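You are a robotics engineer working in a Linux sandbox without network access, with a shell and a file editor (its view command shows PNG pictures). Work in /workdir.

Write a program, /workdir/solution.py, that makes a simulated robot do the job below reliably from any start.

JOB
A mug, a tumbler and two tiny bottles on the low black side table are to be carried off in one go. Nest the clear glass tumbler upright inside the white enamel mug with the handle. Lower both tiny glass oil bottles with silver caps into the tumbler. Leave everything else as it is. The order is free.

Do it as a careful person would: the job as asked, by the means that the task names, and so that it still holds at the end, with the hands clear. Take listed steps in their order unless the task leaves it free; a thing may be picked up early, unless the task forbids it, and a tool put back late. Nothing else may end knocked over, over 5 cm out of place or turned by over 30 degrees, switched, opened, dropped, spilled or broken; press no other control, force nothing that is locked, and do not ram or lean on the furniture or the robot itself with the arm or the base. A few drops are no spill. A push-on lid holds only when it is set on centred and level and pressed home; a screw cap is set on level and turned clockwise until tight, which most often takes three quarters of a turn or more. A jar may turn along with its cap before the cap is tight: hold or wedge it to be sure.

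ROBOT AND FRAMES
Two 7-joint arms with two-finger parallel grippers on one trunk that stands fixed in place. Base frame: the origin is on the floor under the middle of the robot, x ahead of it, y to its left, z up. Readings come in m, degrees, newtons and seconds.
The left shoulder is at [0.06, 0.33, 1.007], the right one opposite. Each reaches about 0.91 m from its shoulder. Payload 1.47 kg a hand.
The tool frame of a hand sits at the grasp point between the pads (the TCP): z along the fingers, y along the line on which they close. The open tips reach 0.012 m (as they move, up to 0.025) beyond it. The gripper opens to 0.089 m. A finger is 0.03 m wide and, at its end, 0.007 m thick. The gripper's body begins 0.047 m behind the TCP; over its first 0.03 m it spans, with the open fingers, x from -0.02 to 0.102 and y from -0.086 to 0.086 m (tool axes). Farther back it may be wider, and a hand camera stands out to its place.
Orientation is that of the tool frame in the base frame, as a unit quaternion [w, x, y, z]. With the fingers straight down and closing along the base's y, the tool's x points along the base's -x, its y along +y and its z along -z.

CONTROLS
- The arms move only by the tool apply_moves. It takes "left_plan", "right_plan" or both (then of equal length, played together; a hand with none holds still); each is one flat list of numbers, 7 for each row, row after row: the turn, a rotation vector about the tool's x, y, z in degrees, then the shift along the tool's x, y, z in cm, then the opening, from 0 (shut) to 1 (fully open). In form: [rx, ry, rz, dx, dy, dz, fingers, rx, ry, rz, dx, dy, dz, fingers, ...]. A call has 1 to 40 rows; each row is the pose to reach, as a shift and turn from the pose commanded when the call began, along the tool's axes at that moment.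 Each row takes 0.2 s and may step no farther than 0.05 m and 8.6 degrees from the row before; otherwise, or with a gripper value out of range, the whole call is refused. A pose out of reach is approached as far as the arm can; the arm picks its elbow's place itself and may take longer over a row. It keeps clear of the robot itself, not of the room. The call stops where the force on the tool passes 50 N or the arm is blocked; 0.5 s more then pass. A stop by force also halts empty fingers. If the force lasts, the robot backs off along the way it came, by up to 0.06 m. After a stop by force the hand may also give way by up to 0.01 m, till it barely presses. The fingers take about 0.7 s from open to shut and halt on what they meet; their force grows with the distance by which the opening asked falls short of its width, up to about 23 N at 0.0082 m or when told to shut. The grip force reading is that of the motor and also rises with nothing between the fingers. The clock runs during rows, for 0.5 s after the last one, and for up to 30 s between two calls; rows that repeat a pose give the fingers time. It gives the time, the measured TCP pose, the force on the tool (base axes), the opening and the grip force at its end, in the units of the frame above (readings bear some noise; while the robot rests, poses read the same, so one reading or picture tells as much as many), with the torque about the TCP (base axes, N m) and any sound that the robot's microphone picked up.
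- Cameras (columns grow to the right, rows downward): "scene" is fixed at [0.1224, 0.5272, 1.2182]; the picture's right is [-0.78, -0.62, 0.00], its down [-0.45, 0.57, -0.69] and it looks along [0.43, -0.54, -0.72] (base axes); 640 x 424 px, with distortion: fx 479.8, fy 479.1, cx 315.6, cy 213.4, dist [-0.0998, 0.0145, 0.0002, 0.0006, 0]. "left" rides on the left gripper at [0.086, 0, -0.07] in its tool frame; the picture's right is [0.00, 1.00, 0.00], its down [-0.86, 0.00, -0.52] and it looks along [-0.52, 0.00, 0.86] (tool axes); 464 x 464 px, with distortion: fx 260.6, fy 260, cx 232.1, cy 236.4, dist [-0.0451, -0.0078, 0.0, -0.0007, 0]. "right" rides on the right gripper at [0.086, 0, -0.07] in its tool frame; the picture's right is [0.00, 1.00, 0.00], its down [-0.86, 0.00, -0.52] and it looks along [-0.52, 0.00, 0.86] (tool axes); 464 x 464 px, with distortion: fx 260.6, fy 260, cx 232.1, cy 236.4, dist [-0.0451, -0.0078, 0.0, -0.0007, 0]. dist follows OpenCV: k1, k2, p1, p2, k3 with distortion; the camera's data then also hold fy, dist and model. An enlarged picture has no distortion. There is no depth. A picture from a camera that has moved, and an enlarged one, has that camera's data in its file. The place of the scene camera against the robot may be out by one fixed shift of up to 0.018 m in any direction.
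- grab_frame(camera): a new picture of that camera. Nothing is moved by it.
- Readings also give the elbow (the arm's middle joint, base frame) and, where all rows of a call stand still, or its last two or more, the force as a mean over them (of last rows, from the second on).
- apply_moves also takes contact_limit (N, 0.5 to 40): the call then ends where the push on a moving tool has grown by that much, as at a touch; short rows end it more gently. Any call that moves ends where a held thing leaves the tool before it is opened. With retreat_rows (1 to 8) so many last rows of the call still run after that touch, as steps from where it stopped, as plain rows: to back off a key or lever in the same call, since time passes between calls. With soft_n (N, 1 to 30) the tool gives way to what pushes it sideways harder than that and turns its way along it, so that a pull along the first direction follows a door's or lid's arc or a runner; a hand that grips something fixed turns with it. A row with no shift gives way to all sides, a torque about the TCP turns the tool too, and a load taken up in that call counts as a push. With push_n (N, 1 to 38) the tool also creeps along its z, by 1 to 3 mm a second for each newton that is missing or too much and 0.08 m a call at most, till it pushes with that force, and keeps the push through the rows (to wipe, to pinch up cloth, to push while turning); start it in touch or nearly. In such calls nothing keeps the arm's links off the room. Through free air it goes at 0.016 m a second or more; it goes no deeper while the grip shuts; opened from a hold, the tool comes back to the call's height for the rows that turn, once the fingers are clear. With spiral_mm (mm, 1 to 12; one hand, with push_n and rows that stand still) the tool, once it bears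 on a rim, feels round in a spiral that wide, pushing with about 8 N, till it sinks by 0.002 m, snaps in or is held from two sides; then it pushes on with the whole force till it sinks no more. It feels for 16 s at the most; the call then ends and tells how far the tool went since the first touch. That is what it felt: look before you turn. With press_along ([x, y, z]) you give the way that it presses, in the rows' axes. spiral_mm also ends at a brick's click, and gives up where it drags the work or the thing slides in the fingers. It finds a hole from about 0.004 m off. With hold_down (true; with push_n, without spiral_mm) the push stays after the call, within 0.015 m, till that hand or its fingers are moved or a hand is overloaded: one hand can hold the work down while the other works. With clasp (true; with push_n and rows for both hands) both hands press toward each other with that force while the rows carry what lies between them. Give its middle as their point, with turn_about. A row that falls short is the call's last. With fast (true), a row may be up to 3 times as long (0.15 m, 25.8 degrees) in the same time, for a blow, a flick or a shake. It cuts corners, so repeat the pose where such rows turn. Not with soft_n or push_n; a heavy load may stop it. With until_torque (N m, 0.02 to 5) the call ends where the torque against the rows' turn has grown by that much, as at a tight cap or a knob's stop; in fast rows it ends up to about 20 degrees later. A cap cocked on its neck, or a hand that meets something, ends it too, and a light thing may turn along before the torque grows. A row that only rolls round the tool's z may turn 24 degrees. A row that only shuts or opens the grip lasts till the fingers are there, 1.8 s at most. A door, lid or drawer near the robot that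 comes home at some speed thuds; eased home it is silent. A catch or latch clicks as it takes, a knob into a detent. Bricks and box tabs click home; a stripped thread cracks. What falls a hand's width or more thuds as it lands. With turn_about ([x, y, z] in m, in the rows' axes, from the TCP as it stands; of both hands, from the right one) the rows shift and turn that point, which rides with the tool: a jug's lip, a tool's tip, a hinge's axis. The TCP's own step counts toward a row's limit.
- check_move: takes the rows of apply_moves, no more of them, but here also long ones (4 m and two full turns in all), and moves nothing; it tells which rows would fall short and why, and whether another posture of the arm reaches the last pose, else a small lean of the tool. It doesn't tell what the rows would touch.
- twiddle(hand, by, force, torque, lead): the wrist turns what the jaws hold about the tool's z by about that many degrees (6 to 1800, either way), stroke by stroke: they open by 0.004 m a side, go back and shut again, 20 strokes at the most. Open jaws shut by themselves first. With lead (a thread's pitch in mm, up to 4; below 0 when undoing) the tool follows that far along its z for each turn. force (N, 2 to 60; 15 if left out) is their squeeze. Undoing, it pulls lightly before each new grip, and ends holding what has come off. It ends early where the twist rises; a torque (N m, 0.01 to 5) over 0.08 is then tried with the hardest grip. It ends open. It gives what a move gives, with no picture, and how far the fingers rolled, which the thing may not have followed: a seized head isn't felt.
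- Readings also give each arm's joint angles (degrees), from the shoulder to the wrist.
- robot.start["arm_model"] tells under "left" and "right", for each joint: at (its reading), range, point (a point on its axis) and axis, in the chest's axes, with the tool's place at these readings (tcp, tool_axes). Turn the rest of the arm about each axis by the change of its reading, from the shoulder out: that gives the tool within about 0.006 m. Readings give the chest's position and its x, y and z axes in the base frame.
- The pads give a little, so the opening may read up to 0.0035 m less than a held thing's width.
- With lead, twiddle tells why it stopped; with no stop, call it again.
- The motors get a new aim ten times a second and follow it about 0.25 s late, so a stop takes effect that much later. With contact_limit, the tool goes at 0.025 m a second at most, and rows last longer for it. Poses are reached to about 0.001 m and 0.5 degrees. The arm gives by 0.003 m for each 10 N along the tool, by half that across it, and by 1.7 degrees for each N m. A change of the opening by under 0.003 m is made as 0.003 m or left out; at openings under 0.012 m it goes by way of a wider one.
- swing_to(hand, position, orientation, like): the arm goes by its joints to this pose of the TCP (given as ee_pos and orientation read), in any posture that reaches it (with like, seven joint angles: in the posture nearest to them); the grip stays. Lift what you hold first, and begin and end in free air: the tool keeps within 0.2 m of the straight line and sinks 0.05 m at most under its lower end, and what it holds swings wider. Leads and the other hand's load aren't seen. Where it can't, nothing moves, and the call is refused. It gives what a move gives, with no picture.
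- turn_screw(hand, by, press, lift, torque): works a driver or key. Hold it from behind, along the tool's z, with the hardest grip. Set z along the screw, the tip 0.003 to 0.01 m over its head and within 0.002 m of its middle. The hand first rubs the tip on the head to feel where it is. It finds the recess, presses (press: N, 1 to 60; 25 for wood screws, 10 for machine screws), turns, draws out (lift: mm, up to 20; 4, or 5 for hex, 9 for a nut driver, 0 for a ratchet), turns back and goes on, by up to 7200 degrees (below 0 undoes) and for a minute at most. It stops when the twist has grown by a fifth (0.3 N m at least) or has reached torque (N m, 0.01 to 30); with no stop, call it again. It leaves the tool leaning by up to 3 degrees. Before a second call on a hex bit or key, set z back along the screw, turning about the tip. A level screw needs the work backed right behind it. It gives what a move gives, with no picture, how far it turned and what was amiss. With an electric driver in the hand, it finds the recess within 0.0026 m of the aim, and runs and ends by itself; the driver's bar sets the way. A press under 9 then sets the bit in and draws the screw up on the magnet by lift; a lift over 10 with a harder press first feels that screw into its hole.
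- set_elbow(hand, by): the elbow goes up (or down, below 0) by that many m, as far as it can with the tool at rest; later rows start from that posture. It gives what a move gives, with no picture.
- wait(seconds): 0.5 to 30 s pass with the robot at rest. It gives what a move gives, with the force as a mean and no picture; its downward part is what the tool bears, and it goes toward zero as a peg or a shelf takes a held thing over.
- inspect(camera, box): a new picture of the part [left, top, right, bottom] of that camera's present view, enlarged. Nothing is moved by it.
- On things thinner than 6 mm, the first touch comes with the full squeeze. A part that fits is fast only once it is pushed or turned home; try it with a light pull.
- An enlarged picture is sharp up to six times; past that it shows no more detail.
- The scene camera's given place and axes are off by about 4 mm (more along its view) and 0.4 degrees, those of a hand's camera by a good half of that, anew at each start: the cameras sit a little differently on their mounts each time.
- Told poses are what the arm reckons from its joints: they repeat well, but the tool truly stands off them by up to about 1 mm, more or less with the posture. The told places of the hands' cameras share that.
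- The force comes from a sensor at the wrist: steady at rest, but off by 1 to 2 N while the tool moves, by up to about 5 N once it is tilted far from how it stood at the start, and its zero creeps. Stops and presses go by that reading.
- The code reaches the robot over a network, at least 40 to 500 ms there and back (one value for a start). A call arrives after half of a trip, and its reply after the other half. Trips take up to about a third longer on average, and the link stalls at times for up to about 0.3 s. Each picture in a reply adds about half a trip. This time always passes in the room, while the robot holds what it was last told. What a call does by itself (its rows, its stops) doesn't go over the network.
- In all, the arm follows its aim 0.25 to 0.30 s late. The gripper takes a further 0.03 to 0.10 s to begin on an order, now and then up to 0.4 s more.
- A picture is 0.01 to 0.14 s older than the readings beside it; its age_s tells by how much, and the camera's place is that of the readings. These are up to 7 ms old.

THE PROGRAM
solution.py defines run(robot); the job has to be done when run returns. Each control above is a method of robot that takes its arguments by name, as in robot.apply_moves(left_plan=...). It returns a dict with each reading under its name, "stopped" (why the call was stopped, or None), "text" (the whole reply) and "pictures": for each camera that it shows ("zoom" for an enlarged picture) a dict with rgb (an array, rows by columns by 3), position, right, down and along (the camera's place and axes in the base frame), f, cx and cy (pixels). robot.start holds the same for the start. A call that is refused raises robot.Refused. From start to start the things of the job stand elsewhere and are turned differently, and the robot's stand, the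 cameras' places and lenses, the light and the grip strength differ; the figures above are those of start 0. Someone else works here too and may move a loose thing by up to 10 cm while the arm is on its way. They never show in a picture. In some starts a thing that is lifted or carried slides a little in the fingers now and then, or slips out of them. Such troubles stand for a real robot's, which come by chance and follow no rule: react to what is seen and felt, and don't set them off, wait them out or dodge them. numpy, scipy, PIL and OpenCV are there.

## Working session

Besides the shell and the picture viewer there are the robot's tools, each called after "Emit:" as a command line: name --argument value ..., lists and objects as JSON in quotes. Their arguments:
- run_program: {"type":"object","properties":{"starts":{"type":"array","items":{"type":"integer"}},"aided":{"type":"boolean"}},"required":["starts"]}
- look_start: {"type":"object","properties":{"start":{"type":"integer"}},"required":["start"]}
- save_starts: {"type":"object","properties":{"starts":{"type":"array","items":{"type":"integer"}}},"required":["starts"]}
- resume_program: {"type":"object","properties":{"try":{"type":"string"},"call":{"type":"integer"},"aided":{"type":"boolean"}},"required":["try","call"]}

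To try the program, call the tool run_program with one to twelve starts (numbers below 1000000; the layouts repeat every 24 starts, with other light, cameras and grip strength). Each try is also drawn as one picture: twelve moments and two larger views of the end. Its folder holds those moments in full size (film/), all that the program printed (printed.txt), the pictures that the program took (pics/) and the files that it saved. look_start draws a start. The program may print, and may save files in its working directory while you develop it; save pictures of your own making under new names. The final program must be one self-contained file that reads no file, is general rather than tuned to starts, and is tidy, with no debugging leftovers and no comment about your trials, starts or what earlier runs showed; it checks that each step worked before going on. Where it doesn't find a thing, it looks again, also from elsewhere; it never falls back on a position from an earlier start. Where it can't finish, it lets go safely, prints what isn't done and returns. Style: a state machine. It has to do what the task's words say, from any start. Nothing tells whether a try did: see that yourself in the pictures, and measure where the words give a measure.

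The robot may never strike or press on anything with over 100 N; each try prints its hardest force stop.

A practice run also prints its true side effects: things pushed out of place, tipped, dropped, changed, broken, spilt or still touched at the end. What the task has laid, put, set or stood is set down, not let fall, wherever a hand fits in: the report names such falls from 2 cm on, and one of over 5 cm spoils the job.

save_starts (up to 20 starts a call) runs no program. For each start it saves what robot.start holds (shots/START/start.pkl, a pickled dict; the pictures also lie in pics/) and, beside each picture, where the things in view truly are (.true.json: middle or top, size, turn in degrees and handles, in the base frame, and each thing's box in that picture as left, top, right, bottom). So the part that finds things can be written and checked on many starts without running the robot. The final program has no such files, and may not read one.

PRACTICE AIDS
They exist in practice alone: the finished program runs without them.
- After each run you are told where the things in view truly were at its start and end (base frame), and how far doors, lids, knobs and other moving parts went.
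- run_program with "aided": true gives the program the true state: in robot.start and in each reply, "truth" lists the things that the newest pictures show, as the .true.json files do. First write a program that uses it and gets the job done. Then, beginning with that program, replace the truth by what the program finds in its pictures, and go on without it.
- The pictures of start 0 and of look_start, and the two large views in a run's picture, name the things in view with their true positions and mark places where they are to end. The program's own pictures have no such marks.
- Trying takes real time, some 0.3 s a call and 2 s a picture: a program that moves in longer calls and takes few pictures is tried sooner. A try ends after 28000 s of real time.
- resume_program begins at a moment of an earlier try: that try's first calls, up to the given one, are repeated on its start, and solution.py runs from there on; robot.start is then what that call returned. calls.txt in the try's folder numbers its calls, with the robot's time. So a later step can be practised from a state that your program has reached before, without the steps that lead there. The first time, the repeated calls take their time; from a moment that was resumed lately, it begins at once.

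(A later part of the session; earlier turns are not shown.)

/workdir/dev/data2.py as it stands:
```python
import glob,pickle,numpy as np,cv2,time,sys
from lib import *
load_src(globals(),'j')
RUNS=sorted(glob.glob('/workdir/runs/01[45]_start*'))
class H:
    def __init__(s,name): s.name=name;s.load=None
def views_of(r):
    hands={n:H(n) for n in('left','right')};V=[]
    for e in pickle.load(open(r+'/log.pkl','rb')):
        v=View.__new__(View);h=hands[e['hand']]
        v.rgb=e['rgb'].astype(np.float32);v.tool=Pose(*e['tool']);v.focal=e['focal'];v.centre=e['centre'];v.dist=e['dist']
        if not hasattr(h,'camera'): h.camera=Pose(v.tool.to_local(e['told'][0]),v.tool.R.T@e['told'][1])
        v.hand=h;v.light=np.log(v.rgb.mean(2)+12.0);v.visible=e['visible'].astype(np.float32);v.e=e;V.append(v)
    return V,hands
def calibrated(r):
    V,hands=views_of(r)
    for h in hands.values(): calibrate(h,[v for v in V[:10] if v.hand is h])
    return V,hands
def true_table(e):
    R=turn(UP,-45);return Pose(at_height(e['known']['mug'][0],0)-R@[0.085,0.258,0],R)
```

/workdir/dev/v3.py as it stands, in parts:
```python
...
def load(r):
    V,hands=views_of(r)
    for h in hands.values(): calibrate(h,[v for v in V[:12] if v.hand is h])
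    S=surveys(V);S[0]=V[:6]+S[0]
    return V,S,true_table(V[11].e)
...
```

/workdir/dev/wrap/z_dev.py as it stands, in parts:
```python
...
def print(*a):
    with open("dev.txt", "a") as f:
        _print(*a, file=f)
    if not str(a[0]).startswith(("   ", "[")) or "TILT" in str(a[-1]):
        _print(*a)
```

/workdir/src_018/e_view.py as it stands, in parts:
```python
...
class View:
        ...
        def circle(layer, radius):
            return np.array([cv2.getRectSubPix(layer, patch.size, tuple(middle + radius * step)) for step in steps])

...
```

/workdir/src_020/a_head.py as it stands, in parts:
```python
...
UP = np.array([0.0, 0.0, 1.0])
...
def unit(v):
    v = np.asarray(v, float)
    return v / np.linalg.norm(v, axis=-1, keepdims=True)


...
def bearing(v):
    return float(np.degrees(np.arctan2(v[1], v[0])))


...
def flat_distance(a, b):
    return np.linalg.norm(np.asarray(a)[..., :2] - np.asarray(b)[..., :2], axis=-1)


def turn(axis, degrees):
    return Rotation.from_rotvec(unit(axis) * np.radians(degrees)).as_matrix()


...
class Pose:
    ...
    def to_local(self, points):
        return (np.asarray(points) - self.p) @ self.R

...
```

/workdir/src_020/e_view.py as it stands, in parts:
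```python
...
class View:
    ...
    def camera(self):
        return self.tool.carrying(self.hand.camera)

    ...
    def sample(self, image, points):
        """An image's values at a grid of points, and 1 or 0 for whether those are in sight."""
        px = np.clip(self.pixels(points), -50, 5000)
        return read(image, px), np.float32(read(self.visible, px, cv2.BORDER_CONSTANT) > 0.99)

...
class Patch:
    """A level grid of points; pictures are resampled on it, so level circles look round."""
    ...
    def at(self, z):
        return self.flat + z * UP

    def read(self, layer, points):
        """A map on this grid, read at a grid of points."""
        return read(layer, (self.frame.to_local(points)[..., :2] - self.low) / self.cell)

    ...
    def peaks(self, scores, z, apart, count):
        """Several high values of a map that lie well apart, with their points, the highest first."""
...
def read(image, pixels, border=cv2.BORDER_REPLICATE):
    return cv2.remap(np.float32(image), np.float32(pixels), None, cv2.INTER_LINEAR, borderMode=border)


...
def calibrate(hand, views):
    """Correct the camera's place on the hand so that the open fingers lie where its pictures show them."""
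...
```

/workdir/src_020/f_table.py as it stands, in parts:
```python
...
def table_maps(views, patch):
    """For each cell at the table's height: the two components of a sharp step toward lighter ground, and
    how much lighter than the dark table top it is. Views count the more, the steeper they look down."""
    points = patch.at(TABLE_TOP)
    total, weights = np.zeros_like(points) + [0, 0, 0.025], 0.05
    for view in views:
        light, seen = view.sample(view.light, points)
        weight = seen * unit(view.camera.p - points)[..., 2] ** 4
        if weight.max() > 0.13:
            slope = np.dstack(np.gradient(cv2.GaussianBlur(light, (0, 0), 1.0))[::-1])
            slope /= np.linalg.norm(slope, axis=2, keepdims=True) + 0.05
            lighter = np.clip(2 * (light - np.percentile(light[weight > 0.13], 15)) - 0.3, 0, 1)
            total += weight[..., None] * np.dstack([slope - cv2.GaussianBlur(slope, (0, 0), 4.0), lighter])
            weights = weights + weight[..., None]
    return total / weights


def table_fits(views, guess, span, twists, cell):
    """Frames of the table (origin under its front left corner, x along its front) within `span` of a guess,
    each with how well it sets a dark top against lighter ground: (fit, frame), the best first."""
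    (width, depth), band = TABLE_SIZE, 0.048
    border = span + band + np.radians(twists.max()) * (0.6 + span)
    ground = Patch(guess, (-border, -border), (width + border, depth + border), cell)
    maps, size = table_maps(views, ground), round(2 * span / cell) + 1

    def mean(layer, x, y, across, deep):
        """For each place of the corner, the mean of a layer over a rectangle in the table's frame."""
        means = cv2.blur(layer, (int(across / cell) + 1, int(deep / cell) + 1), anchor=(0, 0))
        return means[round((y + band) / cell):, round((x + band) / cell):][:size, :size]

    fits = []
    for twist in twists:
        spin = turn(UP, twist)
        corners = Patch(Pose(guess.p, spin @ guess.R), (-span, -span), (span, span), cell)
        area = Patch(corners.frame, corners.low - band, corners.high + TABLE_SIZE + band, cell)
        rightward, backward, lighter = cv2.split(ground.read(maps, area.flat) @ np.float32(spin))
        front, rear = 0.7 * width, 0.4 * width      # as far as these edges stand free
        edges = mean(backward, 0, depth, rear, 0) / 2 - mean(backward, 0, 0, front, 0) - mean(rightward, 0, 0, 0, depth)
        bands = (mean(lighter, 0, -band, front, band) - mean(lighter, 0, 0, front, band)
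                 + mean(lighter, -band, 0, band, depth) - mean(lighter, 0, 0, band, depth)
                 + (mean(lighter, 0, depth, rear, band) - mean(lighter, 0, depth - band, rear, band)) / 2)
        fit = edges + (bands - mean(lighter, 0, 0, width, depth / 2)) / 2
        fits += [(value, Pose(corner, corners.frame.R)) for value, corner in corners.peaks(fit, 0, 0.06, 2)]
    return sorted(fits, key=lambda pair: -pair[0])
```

```bash
cd /workdir/runs; grep -H '!!' 023*/dev.txt | cut -c1-220; for s in 171 174 179 173; do echo "=== $s"; grep -v -E "confirm True (mug|tumbler)" 023_start$s/dev.txt | cut -c1-190 | awk '/choose: no/{c++} c<3'; done
```

```text
023_start171/dev.txt:   !! carry 123.2 the left forearm leant on something, up to 6 N [ 13.  44.   1. 119.  -2.  17.  66.]
023_start171/dev.txt:   !! carry 124.1 the left forearm leant on something, up to 5 N [ 13.  44.   0. 119.  -2.  17.  66.]
023_start171/dev.txt:   !! seat 125.4 the left forearm leant on something, up to 10 N [ 12.  46.   1. 119.  -2.  15.  65.]
023_start171/dev.txt:   !! seat 126.3 the left forearm leant on something, up to 5 N [ 13.  46.   1. 118.  -2.  16.  66.]
023_start171/dev.txt:   !! seat 127.2 the left forearm leant on something, up to 6 N [ 13.  46.   0. 118.  -2.  16.  66.]
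023_start171/dev.txt:   !! seat 128.5 the left forearm leant on something, up to 5 N [ 13.  46.   0. 118.  -2.  16.  66.]
023_start171/dev.txt:   !! seat 131.7 the left forearm leant on something, up to 9 N [ 13.  52.   0. 115.  -2.  13.  66.]
023_start171/dev.txt:   !! seat 132.6 the left forearm leant on something, up to 5 N [ 13.  52.   0. 115.  -2.  13.  66.]
023_start171/dev.txt:   !! seat 133.9 the left forearm leant on something, up to 5 N [ 13.  52.   0. 115.  -2.  13.  66.]
023_start171/dev.txt:   !! seat 135.2 the left forearm leant on something, up to 6 N [ 13.  52.   0. 115.  -2.  13.  66.]
023_start171/dev.txt:   !! seat 136.5 the left forearm leant on something, up to 5 N [ 13.  52.   0. 115.  -2.  13.  66.]
023_start171/dev.txt:   !! seat 137.8 the left forearm leant on something, up to 5 N [ 13.  52.   0. 115.  -2.  13.  66.]
023_start171/dev.txt:   !! seat 139.1 the left forearm leant on something, up to 6 N [ 13.  53.   0. 115.  -2.  13.  66.]
023_start171/dev.txt:   !! seat 140.4 the left forearm leant on something, up to 5 N [ 13.  53.   0. 115.  -2.  13.  66.]
023_start171/dev.txt:   !! seat 141.7 the left forearm leant on something, up to 6 N [ 13.  53.   0. 115.  -2.  13.  66.]
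023_start171/dev.txt:   !! seat 143.0 the left forearm leant on something, up to 6 N [ 13.  53.   0. 115.  -2.  13.  66.]
023_start171/dev.txt:   !! seat 144.3 the left forearm leant on something, up to 5 N [ 13.  53.   0. 114.  -2.  13.  66.]
023_start171/dev.txt:   !! seat 145.4 the left forearm leant on something, up to 8 N [ 12.  52.   1. 115.  -2.  13.  65.]
023_start171/dev.txt:   !! seat 146.7 the left forearm leant on something, up to 5 N [ 12.  52.   1. 115.  -2.  13.  65.]
023_start171/dev.txt:   !! seat 147.8 the left forearm leant on something, up to 5 N [ 16.  52.  -1. 115.   4.  13.  74.]
023_start171/dev.txt:   !! seat 202.9 the left forearm leant on something, up to 8 N [ 12.  52.   1. 115.  -4.  12.  60.]
023_start171/dev.txt:   !! seat 203.8 the left forearm leant on something, up to 5 N [ 12.  52.   1. 115.  -3.  13.  60.]
023_start171/dev.txt:   !! seat 204.7 the left forearm leant on something, up to 5 N [ 12.  52.   1. 115.  -4.  13.  60.]
023_start171/dev.txt:   !! seat 206.1 the left forearm leant on something, up to 5 N [ 12.  52.   1. 115.  -4.  13.  60.]
023_start171/dev.txt:   !! seat 207.4 the left forearm leant on something, up to 6 N [ 12.  52.   1. 115.  -4.  13.  60.]
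023_start171/dev.txt:   !! seat 208.7 the left forearm leant on something, up to 7 N [ 12.  52.   1. 115.  -4.  13.  60.]
023_start171/dev.txt:   !! seat 210.0 the left forearm leant on something, up to 5 N [ 12.  52.   1. 115.  -4.  13.  60.]
023_start171/dev.txt:   !! seat 210.9 the left forearm leant on something, up to 5 N [ 12.  52.   1. 115.  -3.  13.  60.]
023_start171/dev.txt:   !! seat 212.2 the left forearm leant on something, up to 5 N [ 12.  52.   1. 115.  -3.  13.  60.]
023_start171/dev.txt:   !! seat 213.5 the left forearm leant on something, up to 5 N [ 12.  52.   1. 115.  -3.  13.  60.]
023_start171/dev.txt:   !! seat 214.8 the left forearm leant on something, up to 5 N [ 12.  52.   1. 115.  -3.  13.  60.]
023_start171/dev.txt:   !! seat 215.9 the left forearm leant on something, up to 5 N [ 15.  52.  -1. 115.   2.  13.  69.]
023_start171/dev.txt:   !! carry 431.9 the left forearm leant on something, up to 10 N [  1.  46.  12. 118. -29.  18. -68.]
023_start171/dev.txt:   !! lower 434.6 the left forearm leant on something, up to 4 N [  0.  47.  12. 117. -29.  19. -69.]
023_start171/dev.txt:   !! lower 440.9 the left forearm leant on something, up to 8 N [  4.  60.   8. 109. -31.  12. -67.]
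023_start171/dev.txt:   !! lower 443.5 the left forearm leant on something, up to 5 N [  4.  60.   7. 109. -31.  12. -67.]
023_start171/dev.txt:   !! lower 444.8 the left forearm leant on something, up to 5 N [  4.  60.   8. 109. -31.  12. -67.]
023_start171/dev.txt:   !! lower 446.6 the left forearm leant on something, up to 9 N [  1.  52.  10. 115. -30.  16. -68.]
023_start171/dev.txt:   !! lower 447.9 the left forearm leant on something, up to 8 N [ -2.  44.  14. 119. -28.  20. -69.]
023_start171/dev.txt:   !! check 449.8 the left forearm leant on something, up to 14 N [ -0.  29.  20. 130. -24.  24. -65.]
023_start171/dev.txt:   !! check 451.2 the left forearm leant on something, up to 9 N [ 17.  39.  -0. 121.   1.  20. -89.]
023_start171/dev.txt:   !! check 578.6 the left forearm leant on something, up to 8 N [  13.   37.    2.  125.   -5.   18. -146.]
023_start171/dev.txt:   !! check 586.4 the left forearm leant on something, up to 6 N [ 23.  60.  -2.  78. -10.  70. 162.]
023_start171/dev.txt:   !! check 704.6 the left forearm leant on something, up to 5 N [  13.   37.    2.  126.   -4.   18. -146.]
023_start171/dev.txt:   !! check 712.3 the left forearm leant on something, up to 6 N [ 23.  60.  -3.  78. -10.  71. 162.]
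023_start171/dev.txt:   !! check 836.3 the left forearm leant on something, up to 6 N [  14.   37.    2.  126.   -4.   18. -146.]
023_start171/dev.txt:   !! check 843.9 the left forearm leant on something, up to 4 N [ 22.  60.  -2.  78. -11.  71. 163.]
023_start171/dev.txt:   !! check 961.0 the left forearm leant on something, up to 5 N [  13.   37.    2.  125.   -4.   18. -146.]
023_start171/dev.txt:   !! check 968.7 the left forearm leant on something, up to 5 N [ 22.  60.  -1.  78. -11.  71. 163.]
023_start171/dev.txt:   !! check 1090.1 the left forearm leant on something, up to 6 N [  14.   37.    2.  125.   -4.   18. -146.]
=== 171
   table [0.297 0.091 0.   ] -45.0
   survey mug [-2  2  0] tumbler [0 1 0] tall bottle [ 1 -1  0] short bottle [-2  1  0] tube [ -1   0 -26] massager [0 1 0]
[45] plan tumbler seat left 0.012 95 0 [ 41  39   0 123   0  18  91]
grip: the tumbler slipped out of the fingers
   survey mug [-2  2  0] tumbler [ 0 -1  0] tall bottle [1 1 0] short bottle [-1  2  0] tube [ -1   0 -26] massager [0 1 0]
[102] plan tumbler seat left 0.012 95 0 [ 41  39   0 123   0  18  91]
   !! carry 123.2 the left forearm leant on something, up to 6 N [ 13.  44.   1. 119.  -2.  17.  66.]
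   !! carry 124.1 the left forearm leant on something, up to 5 N [ 13.  44.   0. 119.  -2.  17.  66.]
   !! seat 125.4 the left forearm leant on something, up to 10 N [ 12.  46.   1. 119.  -2.  15.  65.]
   !! seat 126.3 the left forearm leant on something, up to 5 N [ 13.  46.   1. 118.  -2.  16.  66.]
   !! seat 127.2 the left forearm leant on something, up to 6 N [ 13.  46.   0. 118.  -2.  16.  66.]
   !! seat 128.5 the left forearm leant on something, up to 5 N [ 13.  46.   0. 118.  -2.  16.  66.]
   !! seat 131.7 the left forearm leant on something, up to 9 N [ 13.  52.   0. 115.  -2.  13.  66.]
   !! seat 132.6 the left forearm leant on something, up to 5 N [ 13.  52.   0. 115.  -2.  13.  66.]
   !! seat 133.9 the left forearm leant on something, up to 5 N [ 13.  52.   0. 115.  -2.  13.  66.]
   !! seat 135.2 the left forearm leant on something, up to 6 N [ 13.  52.   0. 115.  -2.  13.  66.]
   !! seat 136.5 the left forearm leant on something, up to 5 N [ 13.  52.   0. 115.  -2.  13.  66.]
   !! seat 137.8 the left forearm leant on something, up to 5 N [ 13.  52.   0. 115.  -2.  13.  66.]
   !! seat 139.1 the left forearm leant on something, up to 6 N [ 13.  53.   0. 115.  -2.  13.  66.]
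   !! seat 140.4 the left forearm leant on something, up to 5 N [ 13.  53.   0. 115.  -2.  13.  66.]
   !! seat 141.7 the left forearm leant on something, up to 6 N [ 13.  53.   0. 115.  -2.  13.  66.]
   !! seat 143.0 the left forearm leant on something, up to 6 N [ 13.  53.   0. 115.  -2.  13.  66.]
   !! seat 144.3 the left forearm leant on something, up to 5 N [ 13.  53.   0. 114.  -2.  13.  66.]
   creep True tool yaw 51 foot 0.4922 (np.float64(0.484), array([-1.1,  0.5]), 1, -52.0, 134.0) 618.8:-2.6 .. 578.6:-2.6 578.0:-2.6 577.5:-2.1 577.3:-1.1
   !! seat 145.4 the left forearm leant on something, up to 8 N [ 12.  52.   1. 115.  -2.  13.  65.]
   !! seat 146.7 the left forearm leant on something, up to 5 N [ 12.  52.   1. 115.  -2.  13.  65.]
   !! seat 147.8 the left forearm leant on something, up to 5 N [ 16.  52.  -1. 115.   4.  13.  74.]
   creep True tool yaw 63 foot 0.4933 (np.float64(0.485), array([0.1, 0.7]), 1, -40.0, 133.0) 582.6:-2.9 .. 579.9:-2.7 579.2:-2.8 578.5:-2.6 578.4:-0.9
   creep True tool yaw 57 foot 0.4789 (np.float64(0.471), array([-1.1,  0.5]), 1, -46.0, 134.0) 582.5:-2.7 .. 565.9:-2.5 565.0:-2.7 564.1:-2.4 564.0:-0.7
   !! seat 202.9 the left forearm leant on something, up to 8 N [ 12.  52.   1. 115.  -4.  12.  60.]
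   !! seat 203.8 the left forearm leant on something, up to 5 N [ 12.  52.   1. 115.  -3.  13.  60.]
   !! seat 204.7 the left forearm leant on something, up to 5 N [ 12.  52.   1. 115.  -4.  13.  60.]
   !! seat 206.1 the left forearm leant on something, up to 5 N [ 12.  52.   1. 115.  -4.  13.  60.]
   !! seat 207.4 the left forearm leant on something, up to 6 N [ 12.  52.   1. 115.  -4.  13.  60.]
   !! seat 208.7 the left forearm leant on something, up to 7 N [ 12.  52.   1. 115.  -4.  13.  60.]
   !! seat 210.0 the left forearm leant on something, up to 5 N [ 12.  52.   1. 115.  -4.  13.  60.]
   creep True tool yaw 44 foot 0.4962 (np.float64(0.489), array([-0.5,  1.1]), 1, -59.0, 131.0) 582.4:-2.7 .. 582.7:-2.9 582.4:-2.8 581.3:-2.2 581.3:-1.4
   !! seat 210.9 the left forearm leant on something, up to 5 N [ 12.  52.   1. 115.  -3.  13.  60.]
   !! seat 212.2 the left forearm leant on something, up to 5 N [ 12.  52.   1. 115.  -3.  13.  60.]
   !! seat 213.5 the left forearm leant on something, up to 5 N [ 12.  52.   1. 115.  -3.  13.  60.]
   !! seat 214.8 the left forearm leant on something, up to 5 N [ 12.  52.   1. 115.  -3.  13.  60.]
   !! seat 215.9 the left forearm leant on something, up to 5 N [ 15.  52.  -1. 115.   2.  13.  69.]
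   creep True tool yaw 56 foot 0.4797 (np.float64(0.472), array([-0.9,  1.7]), 1, -46.0, 133.0) 581.9:-4.2 .. 566.6:-2.7 565.7:-2.7 565.1:-2.4 564.8:-1.2
   let go tumbler [0.0829 0.2356 0.4789] true [0.0834 0.2341 0.471 ]
choose: no hand can take the tall bottle to where it belongs
   survey mug [-1  1  0] tumbler [ 0 -1  0] tall bottle [1 1 0] short bottle [-2  1  0] tube [  2   2 -26] massager [0 1 0]
   into tall bottle [1 1 0] short bottle [-2  1  0]
[325] plan short bottle stand right 0.0012 60 55 [  3  80   0 104 -12 -59  -1]
   confirm True short bottle [1 0 0] 0.48
   let go short bottle [0.2262 0.1548 0.4523] true [0.2259 0.1537 0.45  ]
   confirm True short bottle [0 1 0] 0.41
[388] plan short bottle lower left 0.012 15 0 [28 56  0 95  0 29 -2]
   confirm True short bottle [-1  1  0] 0.43
   !! carry 431.9 the left forearm leant on something, up to 10 N [  1.  46.  12. 118. -29.  18. -68.]
   !! lower 434.6 the left forearm leant on something, up to 4 N [  0.  47.  12. 117. -29.  19. -69.]
   !! lower 440.9 the left forearm leant on something, up to 8 N [  4.  60.   8. 109. -31.  12. -67.]
   !! lower 443.5 the left forearm leant on something, up to 5 N [  4.  60.   7. 109. -31.  12. -67.]
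   let go short bottle [0.0931 0.2175 0.493 ] true [0.0938 0.2191 0.493 ]
   !! lower 444.8 the left forearm leant on something, up to 5 N [  4.  60.   8. 109. -31.  12. -67.]
   !! lower 446.6 the left forearm leant on something, up to 9 N [  1.  52.  10. 115. -30.  16. -68.]
   !! lower 447.9 the left forearm leant on something, up to 8 N [ -2.  44.  14. 119. -28.  20. -69.]
   !! check 449.8 the left forearm leant on something, up to 14 N [ -0.  29.  20. 130. -24.  24. -65.]
   !! check 451.2 the left forearm leant on something, up to 9 N [ 17.  39.  -0. 121.   1.  20. -89.]
   into tall bottle [0 0 0] short bottle [ 0 -1 -1]
choose: no hand can take the tall bottle to where it belongs
   survey mug [-2 -1  0] tumbler [-2 -1  0] tall bottle [2 1 0] short bottle [ 1  0 -1] tube [ -3   2 -26] massager [0 1 0]
   into tall bottle [2 1 0] short bottle [0 0 1]
=== 174
   table [0.159 0.371 0.   ] -45.0
   survey mug [-1  1  0] tumbler [1 1 0] tall bottle [0 1 0] short bottle [-2  2  0] tube [ -2   1 -26] massager [ 0 -1  0]
[50] plan tumbler seat left 0.012 -55 0 [ 16  25   0 164   0  -8 -84]
seat: the tumbler does not go into the mug
   let go tumbler [0.2015 0.0397 0.4525] true [0.1982 0.0446 0.448 ]
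   survey mug [-1  1  0] tumbler [1 0 0] tall bottle [-1  2  0] short bottle [-2  2  0] tube [ -2   5 -26] massager [ 0 -1  0]
[156] plan tumbler seat left 0.012 135 0 [ 14  25   0 163   0  -8 104]
   creep True tool yaw 90 foot 0.483 (np.float64(0.483), array([-0.7, -0.1]), 1, 116.0, 137.0) 618.2:-2.5 .. 570.3:-2.6 569.5:-2.6 568.6:-2.6 568.3:-0.8
   creep True tool yaw 103 foot 0.4879 (np.float64(0.487), array([-0.7,  0.9]), 1, 129.0, 137.0) 583.3:-2.5 .. 574.1:-2.6 573.4:-2.4 573.4:-2.5 573.2:-0.5
   creep True tool yaw 96 foot 0.4897 (np.float64(0.489), array([-0.7, -0.1]), 1, 122.0, 137.0) 581.8:-2.6 .. 575.8:-2.5 575.9:-2.6 575.3:-2.4 575.0:-0.3
   creep False tool yaw 83 foot 0.4751 (np.float64(0.475), array([-1.3,  1.3]), 0, 109.0, 135.0) 582.1:-4.1 .. 561.9:-2.5 561.2:-2.5 560.4:-2.5 560.4:-2.5
   let go tumbler [0.074  0.2631 0.472 ] true [0.0744 0.2631 0.472 ]
[353] plan tall bottle stand right 0.0063 80 45 [ 45  69   0 112  10 -46   0]
   confirm True tall bottle [0 1 0] 0.59
   let go tall bottle [0.4501 0.0563 0.4502] true [0.4499 0.0559 0.45  ]
   confirm True tall bottle [0 0 0] 0.5
[404] plan tall bottle lower left 0.012 -45 0 [ 33  40   0 128   0  12 -57]
   confirm True tall bottle [-1  0  0] 0.5
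   let go tall bottle [0.0592 0.271  0.4836] true [0.0589 0.2716 0.484 ]
   into tall bottle [-2  0  0] short bottle [-2  2  0]
[480] plan short bottle stand left 0.0102 55 55 [ 59  82   0  94  72 -54  -5]
   confirm True short bottle [0 0 0] 0.49
   let go short bottle [0.4748 0.0815 0.4503] true [0.4747 0.0806 0.45  ]
   confirm True short bottle [0 0 0] 0.52
[528] plan short bottle lower left 0.012 -60 0 [ 29  45   0 121   0  14 -76]
   confirm True short bottle [-1 -1  0] 0.51
   let go short bottle [0.0916 0.2578 0.4939] true [0.0907 0.2581 0.494 ]
   into tall bottle [-1  2 -2] short bottle [ 0  0 -2]
The tumbler is nested in the mug and both bottles are in the tumbler.
=== 179
   table [0.122 0.266 0.   ] -45.0
   survey mug [-2  2  0] tumbler [0 1 0] tall bottle [-1  1  0] short bottle [-2  0  0] tube [ -2   3 -26] massager [-1  2  0]
[47] plan tumbler seat left 0.012 -95 0 [  49   34  -23  139 -123  -15   13]
   creep True tool yaw -171 foot 0.4872 (np.float64(0.487), array([-1.3,  0.3]), 0, -79.0, 135.0) 618.5:-2.2 .. 574.7:-2.3 574.0:-2.4 573.1:-2.2 572.6:-1.1
   creep True tool yaw -157 foot 0.4836 (np.float64(0.483), array([-0.3,  1.3]), 0, -66.0, 135.0) 583.2:-2.3 .. 570.5:-2.0 569.9:-2.3 569.3:-2.3 569.0:-0.7
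   creep True tool yaw -163 foot 0.4756 (np.float64(0.475), array([-1.3,  0.3]), 0, -72.0, 135.0) 583.0:-2.5 .. 563.1:-2.3 562.6:-2.4 561.5:-2.3 561.0:-1.4
   let go tumbler [0.0807 0.2578 0.4719] true [0.0814 0.2583 0.472 ]
[182] plan tall bottle stand right 0.0053 80 35 [ 34  59   0 130  -1 -44   0]
   confirm True tall bottle [-1  0  0] 0.61
   let go tall bottle [0.4501 0.0551 0.4497] true [0.4505 0.0561 0.45  ]
   confirm True tall bottle [-2  0  0] 0.51
[229] plan tall bottle lower left 0.012 -75 0 [ 40  49   0 107   0  24 -80]
   confirm True tall bottle [0 0 0] 0.46
   let go tall bottle [0.0691 0.2709 0.4835] true [0.0694 0.2704 0.484 ]
   into tall bottle [-2  3 -2] short bottle [-2  0  0]
[290] plan short bottle stand right 0.0158 50 45 [ 51  70   0 122  39 -53  10]
   confirm True short bottle [-1  0  0] 0.57
   let go short bottle [0.4497 0.0553 0.4501] true [0.4498 0.0568 0.45  ]
   confirm True short bottle [-1  0  0] 0.56
[330] plan short bottle lower left 0.012 -75 0 [ 46  51   0 107   0  22 -74]
   confirm True short bottle [-1  1  0] 0.46
grip: the short bottle slipped out of the fingers
   survey mug [-1 -1  0] tumbler [ 0 -1 -1] tall bottle [-1  2 -2] short bottle [-10   5   3] tilt 39 yaw -91.0 tube [  0  -3 -26] massager [-1  2  0]
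   into tall bottle [-1  3 -2] short bottle [-10   5   3] tilt 39 yaw -91.0
[400] plan short bottle lower left 0.0049 90 0 [ 48  48   0 112   0  19  93]
   confirm True short bottle [-10   4   3] tilt 39 yaw -91.0 0.41
grip: the fingers did not close on the short bottle as they should
   survey mug [0 0 0] tumbler [1 0 0] tall bottle [ 1  2 -2] short bottle None tube [  0   1 -26] massager [-1  2  0]
   lying? False [0.081 0.259 0.484] short bottle None 0.24
   into tall bottle [-1  2  0] short bottle None
   lying? True [0.432 0.04  0.45 ] short bottle [-5  0  2] tilt 90 yaw -88.0 LYING -177 0.52
[486] plan short bottle stand right 0.0108 58 33 [ 64  63 -23 133   4 -38  41]
   lying? True [0.431 0.04  0.45 ] short bottle [-4  0  2] tilt 90 yaw -88.0 LYING -177 0.64
   confirm True short bottle [-4  0  2] tilt 90 yaw -88.0 LYING -177 0.64
   let go short bottle [0.4749 0.1053 0.4489] true [0.4767 0.1091 0.448 ]
   lying? True [0.475 0.105 0.449] short bottle [-2 -1  1] tilt 90 yaw -71.0 LYING -159 0.71
   confirm True short bottle [-2 -1  1] tilt 90 yaw -71.0 LYING -159 0.71
[521] plan short bottle stand left 0.0026 66 22 [ 71  59 -23 107 -10  13  90]
   lying? True [0.476 0.107 0.449] short bottle [-3 -2  1] tilt 90 yaw -71.0 LYING -162 0.72
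   confirm True short bottle [-3 -2  1] tilt 90 yaw -71.0 LYING -162 0.72
   let go short bottle [0.2242 0.1051 0.4488] true [0.2285 0.1028 0.448 ]
   lying? True [0.224 0.105 0.449] short bottle [-2  4  1] tilt 90 yaw -159.0 LYING 114 0.59
   confirm True short bottle [-2  4  1] tilt 90 yaw -159.0 LYING 114 0.59
[580] plan short bottle lower left 0.0116 159 0 [ 16  40   0 152   0 -12 130]
   lying? True [0.225 0.104 0.449] short bottle [-1  2  1] tilt 90 yaw -159.0 LYING 114 0.7
   confirm True short bottle [-1  2  1] tilt 90 yaw -159.0 LYING 114 0.7
   let go short bottle [0.0887 0.2687 0.5278] true [0.0871 0.2654 0.527 ]
   lying? True [0.082 0.258 0.482] short bottle [2 1 3] tilt 90 yaw 134.0 LYING 45 0.72
   into tall bottle [-2  2 -1] short bottle [2 1 3] tilt 90 yaw 134.0 LYING 45
The tumbler is nested in the mug and both bottles are in the tumbler.
=== 173
   table [0.193 0.195 0.   ] -45.0
   survey mug [-1  1  0] tumbler [3 0 0] tall bottle [-1  1  0] short bottle [-2  0  0] tube [ -1   0 -26] massager [-2  1  0]
[44] plan tumbler seat left 0.012 125 0 [ 22  37   0 127   0  16 102]
   creep True tool yaw 80 foot 0.4878 (np.float64(0.487), array([-0.1,  0.5]), 0, -80.0, 134.0) 617.7:-2.7 .. 574.1:-2.8 573.3:-2.8 572.6:-2.8 572.4:-1.0
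   creep True tool yaw 93 foot 0.4829 (np.float64(0.482), array([-1.1,  0.5]), 0, -67.0, 134.0) 581.5:-3.0 .. 569.4:-2.7 568.7:-2.7 568.0:-2.7 567.5:-1.7
   creep True tool yaw 87 foot 0.4774 (np.float64(0.477), array([-0.1,  0.5]), 0, -74.0, 134.0) 581.7:-3.0 .. 562.5:-2.8 562.5:-2.8 562.2:-2.3 562.0:-1.0
   let go tumbler [0.082  0.2587 0.4719] true [0.0825 0.2577 0.472 ]
[184] plan tall bottle stand right 0.0057 80 35 [ 18  60   0 124 -16 -39  -2]
   confirm True tall bottle [-1 -2  0] 0.6
   let go tall bottle [0.4488 0.0554 0.4499] true [0.4495 0.0576 0.45  ]
   confirm True tall bottle [0 0 0] 0.47
[223] plan tall bottle lower left 0.012 -75 0 [ 41  63   0  76   0  40 -79]
   confirm True tall bottle [-1  0  0] 0.45
   let go tall bottle [0.075  0.273  0.4839] true [0.0748 0.274  0.484 ]
   into tall bottle [ 0  3 -2] short bottle [-2  0  0]
[290] plan short bottle stand right 0.0135 50 45 [ 33  70   0 120  24 -54   6]
   confirm True short bottle [-1 -1  0] 0.57
   let go short bottle [0.1995 0.1051 0.4504] true [0.1985 0.1064 0.45  ]
   confirm True short bottle [ 0 -1  0] 0.44
[335] plan short bottle lower left 0.012 -30 0 [ 30  39   0 138   0   3 -45]
   confirm True short bottle [ 1 -2  0] 0.35
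grip: the short bottle slipped out of the fingers
   survey mug [0 2 0] tumbler [ 1  1 -1] tall bottle [ 2  5 -2] short bottle None tube [ -1   0 -26] massager [-2  1  0]
   lying? False [0.081 0.258 0.482] short bottle None 0.25
   into tall bottle [-1  3 -2] short bottle None
   lying? True [0.194 0.13  0.45 ] short bottle [1 3 5] tilt 90 yaw -35.0 LYING 57 0.62
[427] plan short bottle lower left 0.012 -78 0 [ 26  43   0 135   0   2 -96]
   lying? True [0.196 0.129 0.45 ] short bottle [2 6 5] tilt 90 yaw -35.0 LYING 57 0.41
   confirm True short bottle [2 6 5] tilt 90 yaw -35.0 LYING 57 0.41
   let go short bottle [0.0877 0.2472 0.5142] true [0.091  0.2422 0.51  ]
   lying? True [0.082 0.258 0.482] short bottle [-6  1  3] tilt 90 yaw -18.0 LYING 162 0.6
   into tall bottle [-1  3 -2] short bottle [-6  1  3] tilt 90 yaw -18.0 LYING 162
The tumbler is nested in the mug and both bottles are in the tumbler.
```

```bash
cd /workdir/dev; cat > v18.py <<'E'
from v3 import *
def job(r):
    V,hands=views_of(r)
    views=V[:12]
    T=true_table(V[11].e)
    c=table_fits(V[:6],Pose(np.array([0.3, 0.15, 0.0]), turn(UP, -45)),0.4,np.linspace(-30, 30, 51), 0.004)[0][1]
    for h in hands.values(): calibrate(h,[v for v in views if v.hand is h])
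    f=table_fits(views,c,0.03,np.linspace(-3,3,25),0.0015)
    def e(P): return f"{(1000*T.to_local(P.p)[:2]).round()} {bearing(P.R[:,0])+45:.1f}"
    return f"{r[-12:]} coarse {e(c)} fine {e(f[0][1])} {f[0][0]:.2f}"
if __name__=='__main__':
    with Pool(4) as p: print(*p.map(job,sorted(glob.glob('/workdir/runs/01[6-9]_start*')+glob.glob('/workdir/runs/02[013]_start*'))),sep='\n')
E
python3 v18.py; python3 - <<'E'
import pickle,glob,numpy as np
for r in sorted(glob.glob('/workdir/runs/023*')):
    for m in pickle.load(open(r+'/moves.pkl','rb')):
        if m['stopped'] and 'left the' in m['stopped']:
            rows=np.reshape(m['args'][m['hand']+'_plan'],(-1,7));print(r[-3:],m['load'],m['stopped'][:18],len(rows),rows[-1,3:6].round(1))
E
```

```text
016_start101 coarse [2. 2.] -0.0 fine [ 2. -1.] -0.0 0.68
016_start105 coarse [7. 2.] -0.0 fine [ 4. -2.] 0.2 0.52
016_start106 coarse [6. 2.] -0.0 fine [ 3. -1.] -0.0 0.80
/016_start99 coarse [ 4. -2.] -0.0 fine [3. 2.] -0.0 0.52
/017_start99 coarse [ 4. -6.] -0.0 fine [3. 3.] -0.0 0.50
018_start120 coarse [5. 2.] -0.0 fine [ 2. -1.] -0.0 0.91
018_start121 coarse [2. 2.] -0.0 fine [2. 1.] -0.0 0.96
018_start126 coarse [5. 2.] -0.0 fine [2. 1.] -0.0 0.88
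018_start127 coarse [5. 6.] -0.0 fine [ 3. -0.] -0.0 0.70
018_start128 coarse [3. 2.] -0.0 fine [ 3. -1.] -0.0 0.94
018_start129 coarse [3. 6.] -0.0 fine [3. 0.] -0.0 0.57
018_start132 coarse [4. 3.] -0.0 fine [ 2. -0.] -0.0 0.87
018_start134 coarse [4. 2.] -0.0 fine [ 4. -3.] 0.2 0.60
018_start135 coarse [2. 2.] -0.0 fine [2. 0.] -0.0 0.72
018_start137 coarse [5. 2.] -0.0 fine [ 2. -1.] -0.0 0.75
018_start138 coarse [ 0. -1.] -0.0 fine [0. 0.] -0.0 0.90
018_start140 coarse [2. 2.] -0.0 fine [2. 0.] -0.0 0.78
019_start120 coarse [5. 2.] -0.0 fine [ 2. -1.] -0.0 0.92
019_start121 coarse [2. 2.] -0.0 fine [2. 1.] -0.0 0.95
019_start126 coarse [5. 2.] -0.0 fine [ 2. -1.] -0.0 0.89
019_start128 coarse [3. 2.] -0.0 fine [ 3. -1.] -0.0 0.94
019_start135 coarse [2. 2.] -0.0 fine [2. 0.] -0.0 0.71
019_start137 coarse [5. 2.] -0.0 fine [ 2. -1.] -0.0 0.77
020_start129 coarse [3. 6.] -0.0 fine [3. 0.] -0.0 0.57
020_start132 coarse [4. 3.] -0.0 fine [ 1. -0.] -0.0 0.86
020_start134 coarse [4. 2.] -0.0 fine [ 3. -1.] -0.0 0.62
020_start135 coarse [2. 2.] -0.0 fine [2. 0.] -0.0 0.71
020_start137 coarse [5. 2.] -0.0 fine [ 2. -1.] -0.0 0.76
020_start138 coarse [ 0. -1.] -0.0 fine [0. 0.] -0.0 0.83
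021_start144 coarse [-0.  3.] -0.0 fine [-0. -0.] -0.0 0.75
021_start145 coarse [2. 2.] -0.0 fine [2. 1.] -0.0 0.74
021_start147 coarse [4. 2.] -0.0 fine [3. 0.] -0.0 0.71
021_start153 coarse [ 7. 10.] -0.0 fine [4. 1.] -0.0 0.58
023_start168 coarse [5. 2.] -0.0 fine [ 2. -1.] -0.0 0.96
023_start169 coarse [-2.  2.] -0.0 fine [ 1. -1.] -0.0 0.98
023_start171 coarse [0. 2.] -0.0 fine [ 3. 21.] 0.8 0.49
023_start173 coarse [2. 2.] -0.0 fine [ 2. -1.] -0.0 0.76
023_start174 coarse [5. 2.] -0.0 fine [ 2. -1.] -0.0 0.77
023_start176 coarse [ 3. -2.] -0.0 fine [ 1. -0.] -0.0 0.55
023_start177 coarse [3. 2.] -0.0 fine [ 3. -1.] -0.0 0.68
023_start178 coarse [2. 2.] -0.0 fine [ 4. -1.] 0.2 0.74
023_start179 coarse [2. 2.] -0.0 fine [2. 0.] -0.0 0.55
023_start186 coarse [ 4. 15.] -0.0 fine [1. 3.] -0.0 0.51
171 tumbler stopped in row 5 ( 8 [ 0.1 -0.  -9.3]
173 short bottle stopped in row 7 ( 11 [  0.   -0.  -12.5]
179 short bottle stopped in row 5 ( 11 [  0.1   0.  -12.5]
```

```bash
cd /workdir/dev; cat > v19.py <<'E'
from v3 import *
rows=[]
for r in sys.argv[1:]:
    V,hands=views_of('/workdir/runs/'+r);views=V[:12];T=true_table(V[11].e)
    for h in hands.values(): calibrate(h,[v for v in views if v.hand is h])
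    P=Patch(T,(-0.08,-0.08),(0.63,0.58),0.0025);pts=P.at(0.45);tiles=[]
    def fin(im):
        im=np.clip(im,0,255).astype(np.uint8).copy()
        for x,y in((0,0),(0.55,0),(0,0.5),(0.55,0.5)): cv2.circle(im,(int((x+0.08)/0.0025),int((y+0.08)/0.0025)),2,(255,0,0),-1)
        return im[::-1]
    for v in views:
        seen=v.sample(v.light,pts)[1];w=seen*unit(v.camera.p-pts)[...,2]**4
        if w.max()>0.13: tiles.append(fin(1.3*np.dstack([v.sample(v.rgb[...,k],pts)[0] for k in range(3)])*seen[...,None]))
    M=table_maps(views,P)
    tiles+=[fin(128+200*np.dstack([M[...,0],M[...,1],M[...,1]])),fin(255*np.dstack([M[...,2]]*3))]
    tiles+=[tiles[0]*0]*(-len(tiles)%5)
    rows+=[np.hstack(tiles[i:i+5]) for i in range(0,len(tiles),5)]
cv2.imwrite('t.png',np.vstack(rows)[...,::-1])
E
python3 v19.py 023_start171
```

```text
(no output)
```

View /workdir/dev/t.png

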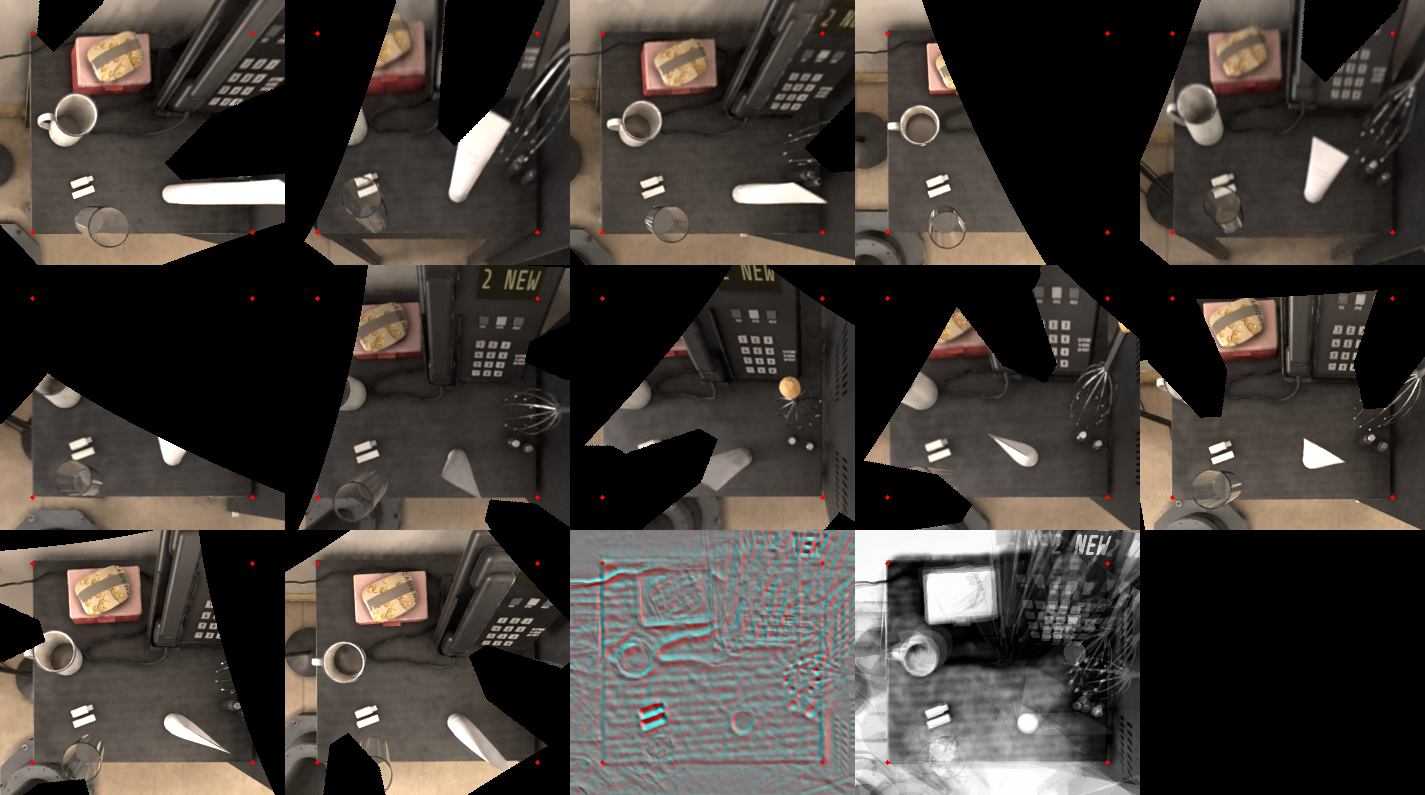

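```bash
cd /workdir/dev; cat > v20.py <<'E'
from v3 import *
import data2,lib
src=open('/workdir/src/f_table.py').read()
VAR={'now':[], 'k.1':[('+ 0.05\n            lighter','+ 0.1\n            lighter')],'k.2':[('+ 0.05\n            lighter','+ 0.2\n            lighter')],
 'sq':[('slope /= np.linalg.norm(slope, axis=2, keepdims=True) + 0.05','size = np.linalg.norm(slope, axis=2, keepdims=True); slope *= size / (size ** 2 + 0.06 ** 2)')],
 'sq.1':[('slope /= np.linalg.norm(slope, axis=2, keepdims=True) + 0.05','size = np.linalg.norm(slope, axis=2, keepdims=True); slope *= size / (size ** 2 + 0.1 ** 2)')],
 'sq+b':[('slope /= np.linalg.norm(slope, axis=2, keepdims=True) + 0.05','size = np.linalg.norm(slope, axis=2, keepdims=True); slope *= size / (size ** 2 + 0.06 ** 2)'),('depth / 2)) / 2','depth / 2)) / (2 if cell>0.002 else 10)')],
 'b':[('depth / 2)) / 2','depth / 2)) / (2 if cell>0.002 else 10)')],
}
def job(r):
    V,hands=views_of(r);views=V[:12];T=true_table(V[11].e);out={}
    F={}
    for k,subs in VAR.items():
        s=src.replace('corners.peaks(fit, 0, 0.06, 2)','corners.peaks(fit, 0, 0.06 if cell>0.002 else 0.008, 2)')
        for a,b in subs:
            assert a in s,a;s=s.replace(a,b)
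        g=dict(globals());exec(s,g);F[k]=g['table_fits']
    def e(f,apart):
        best,P=f[0];riv=next(x for x,Q in f if flat_distance(Q.p,P.p)>apart)
        return np.linalg.norm(T.to_local(P.p)[:2])*1000,abs(bearing(P.R[:,0])+45),best,best-riv
    for k in VAR: out[k]=[e(F[k](V[:6],Pose(np.array([0.3, 0.15, 0.0]), turn(UP, -45)),0.4,np.linspace(-12, 12, 21), 0.004),0.06)] if 'b' not in k else [(0,0,0,0)]
    for h in hands.values(): calibrate(h,[v for v in views if v.hand is h])
    for k in VAR: out[k].append(e(F[k](views,Pose(T.p+[0.003,0.002,0],T.R),0.03,np.linspace(-3,3,25),0.0015),0.012))
    return out
if __name__=='__main__':
    rs={r.split('_')[-1]:r for r in sorted(glob.glob('/workdir/runs/01[6-9]_start*')+glob.glob('/workdir/runs/02[013]_start*'))}
    with Pool(4) as p: R=p.map(job,rs.values())
    for k in VAR:
        A=np.array([o[k] for o in R])
        print(f"{k:5}",*[f"| err {np.sort(a[:,0])[-3:].round(1)} ang {a[:,1].max():.1f} best {a[:,2].min():.2f} lead {np.sort(a[:,3])[:3].round(2)}" for a in(A[:,0],A[:,1])])
E
time python3 v20.py
```

```text
now   | err [13.  14.1 15.2] ang 1.2 best 0.70 lead [0.13 0.2  0.22] | err [ 4.5  4.5 21.6] ang 0.5 best 0.49 lead [0.   0.01 0.02]
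k.1   | err [10.4 13.  15.2] ang 1.2 best 0.61 lead [0.11 0.17 0.18] | err [ 4.5 20.2 23.1] ang 0.5 best 0.39 lead [0.   0.   0.01]
k.2   | err [ 9.5 10.4 15.2] ang 1.2 best 0.51 lead [0.08 0.14 0.15] | err [20.4 21.6 21.9] ang 0.5 best 0.30 lead [0.01 0.01 0.02]
sq    | err [ 9.5 13.  15.2] ang 1.2 best 0.74 lead [0.16 0.2  0.23] | err [2.4 3.  3.8] ang 0.5 best 0.52 lead [0.   0.02 0.02]
sq.1  | err [ 9.5 10.5 14.6] ang 1.2 best 0.66 lead [0.13 0.16 0.21] | err [ 3.3 20.  20.4] ang 0.5 best 0.41 lead [0.   0.02 0.02]
sq+b  | err [0. 0. 0.] ang 0.0 best 0.00 lead [0. 0. 0.] | err [3.3 3.3 3.8] ang 0.5 best 0.39 lead [0.06 0.07 0.08]
b     | err [0. 0. 0.] ang 0.0 best 0.00 lead [0. 0. 0.] | err [4.5 4.5 4.6] ang 0.5 best 0.36 lead [0.03 0.05 0.06]
real	1m55.765s
user	3m39.805s
sys	0m5.333s
```

```bash
cd /workdir; ls; wc -l src/*; ls dev dev/wrap; ls runs | tail -30
```

```text
dev
pics
runs
shots
solution.py
src
src_018
src_020
start0
  104 src/a_head.py
  118 src/b_arm.py
  154 src/c_room.py
  143 src/e_view.py
   48 src/f_table.py
   97 src/g_cues.py
  122 src/h_hand.py
  166 src/i_plan.py
  152 src/j_sight.py
  500 src/k_job.py
 1604 total
dev:
b1.py
big.jpg
big.py
build.py
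c1.py
d1.py
d2.py
data.py
data2.py
e.py
e1.py
e2.py
e3.py
e4.py
f1.py
f2.py
f3.py
fake.py
lib.py
m_left_0.jpg
m_left_12.jpg
m_right_0.jpg
m_right_12.jpg
m_scene_0.jpg
m_scene_12.jpg
mc.py
mc2.py
mc3.py
mc4.py
mkM.py
mont.py
o1.py
o1.txt
o2.txt
ortho.png
ortho.py
p1.py
r2.py
r3.py
ring.py
sheet.jpg
sheet.py
stub
sub.py
t.jpg
t.png
t1.py
t10.py
t2.py
t3.py
t4.py
t5.py
t6.py
t7.py
t8.py
t9.py
tab.py
u1.py
u2.py
u3.py
u4.py
u5.py
u6.py
u7.py
v1.py
v10.py
v11.py
v12.py
v13.py
v14.py
v15.py
v16.py
v17.py
v18.py
v19.py
v2.py
v20.py
v3.py
v4.py
v5.py
v6.py
v7.py
v8.py
v9.py
w1.py
w2.py
w3.py
w4.py
w5.py
wire.py
wrap
xbase.py
xcore.py

dev/wrap:
z_dev.py
zz_force.py
zz_force2.py
018_start137
018_start138
018_start140
019_start120
019_start121
019_start126
019_start128
019_start135
019_start137
020_start129
020_start132
020_start134
020_start135
020_start137
020_start138
021_start144
021_start145
021_start147
021_start153
022_start145
023_start168
023_start169
023_start171
023_start173
023_start174
023_start176
023_start177
023_start178
023_start179
023_start186
```

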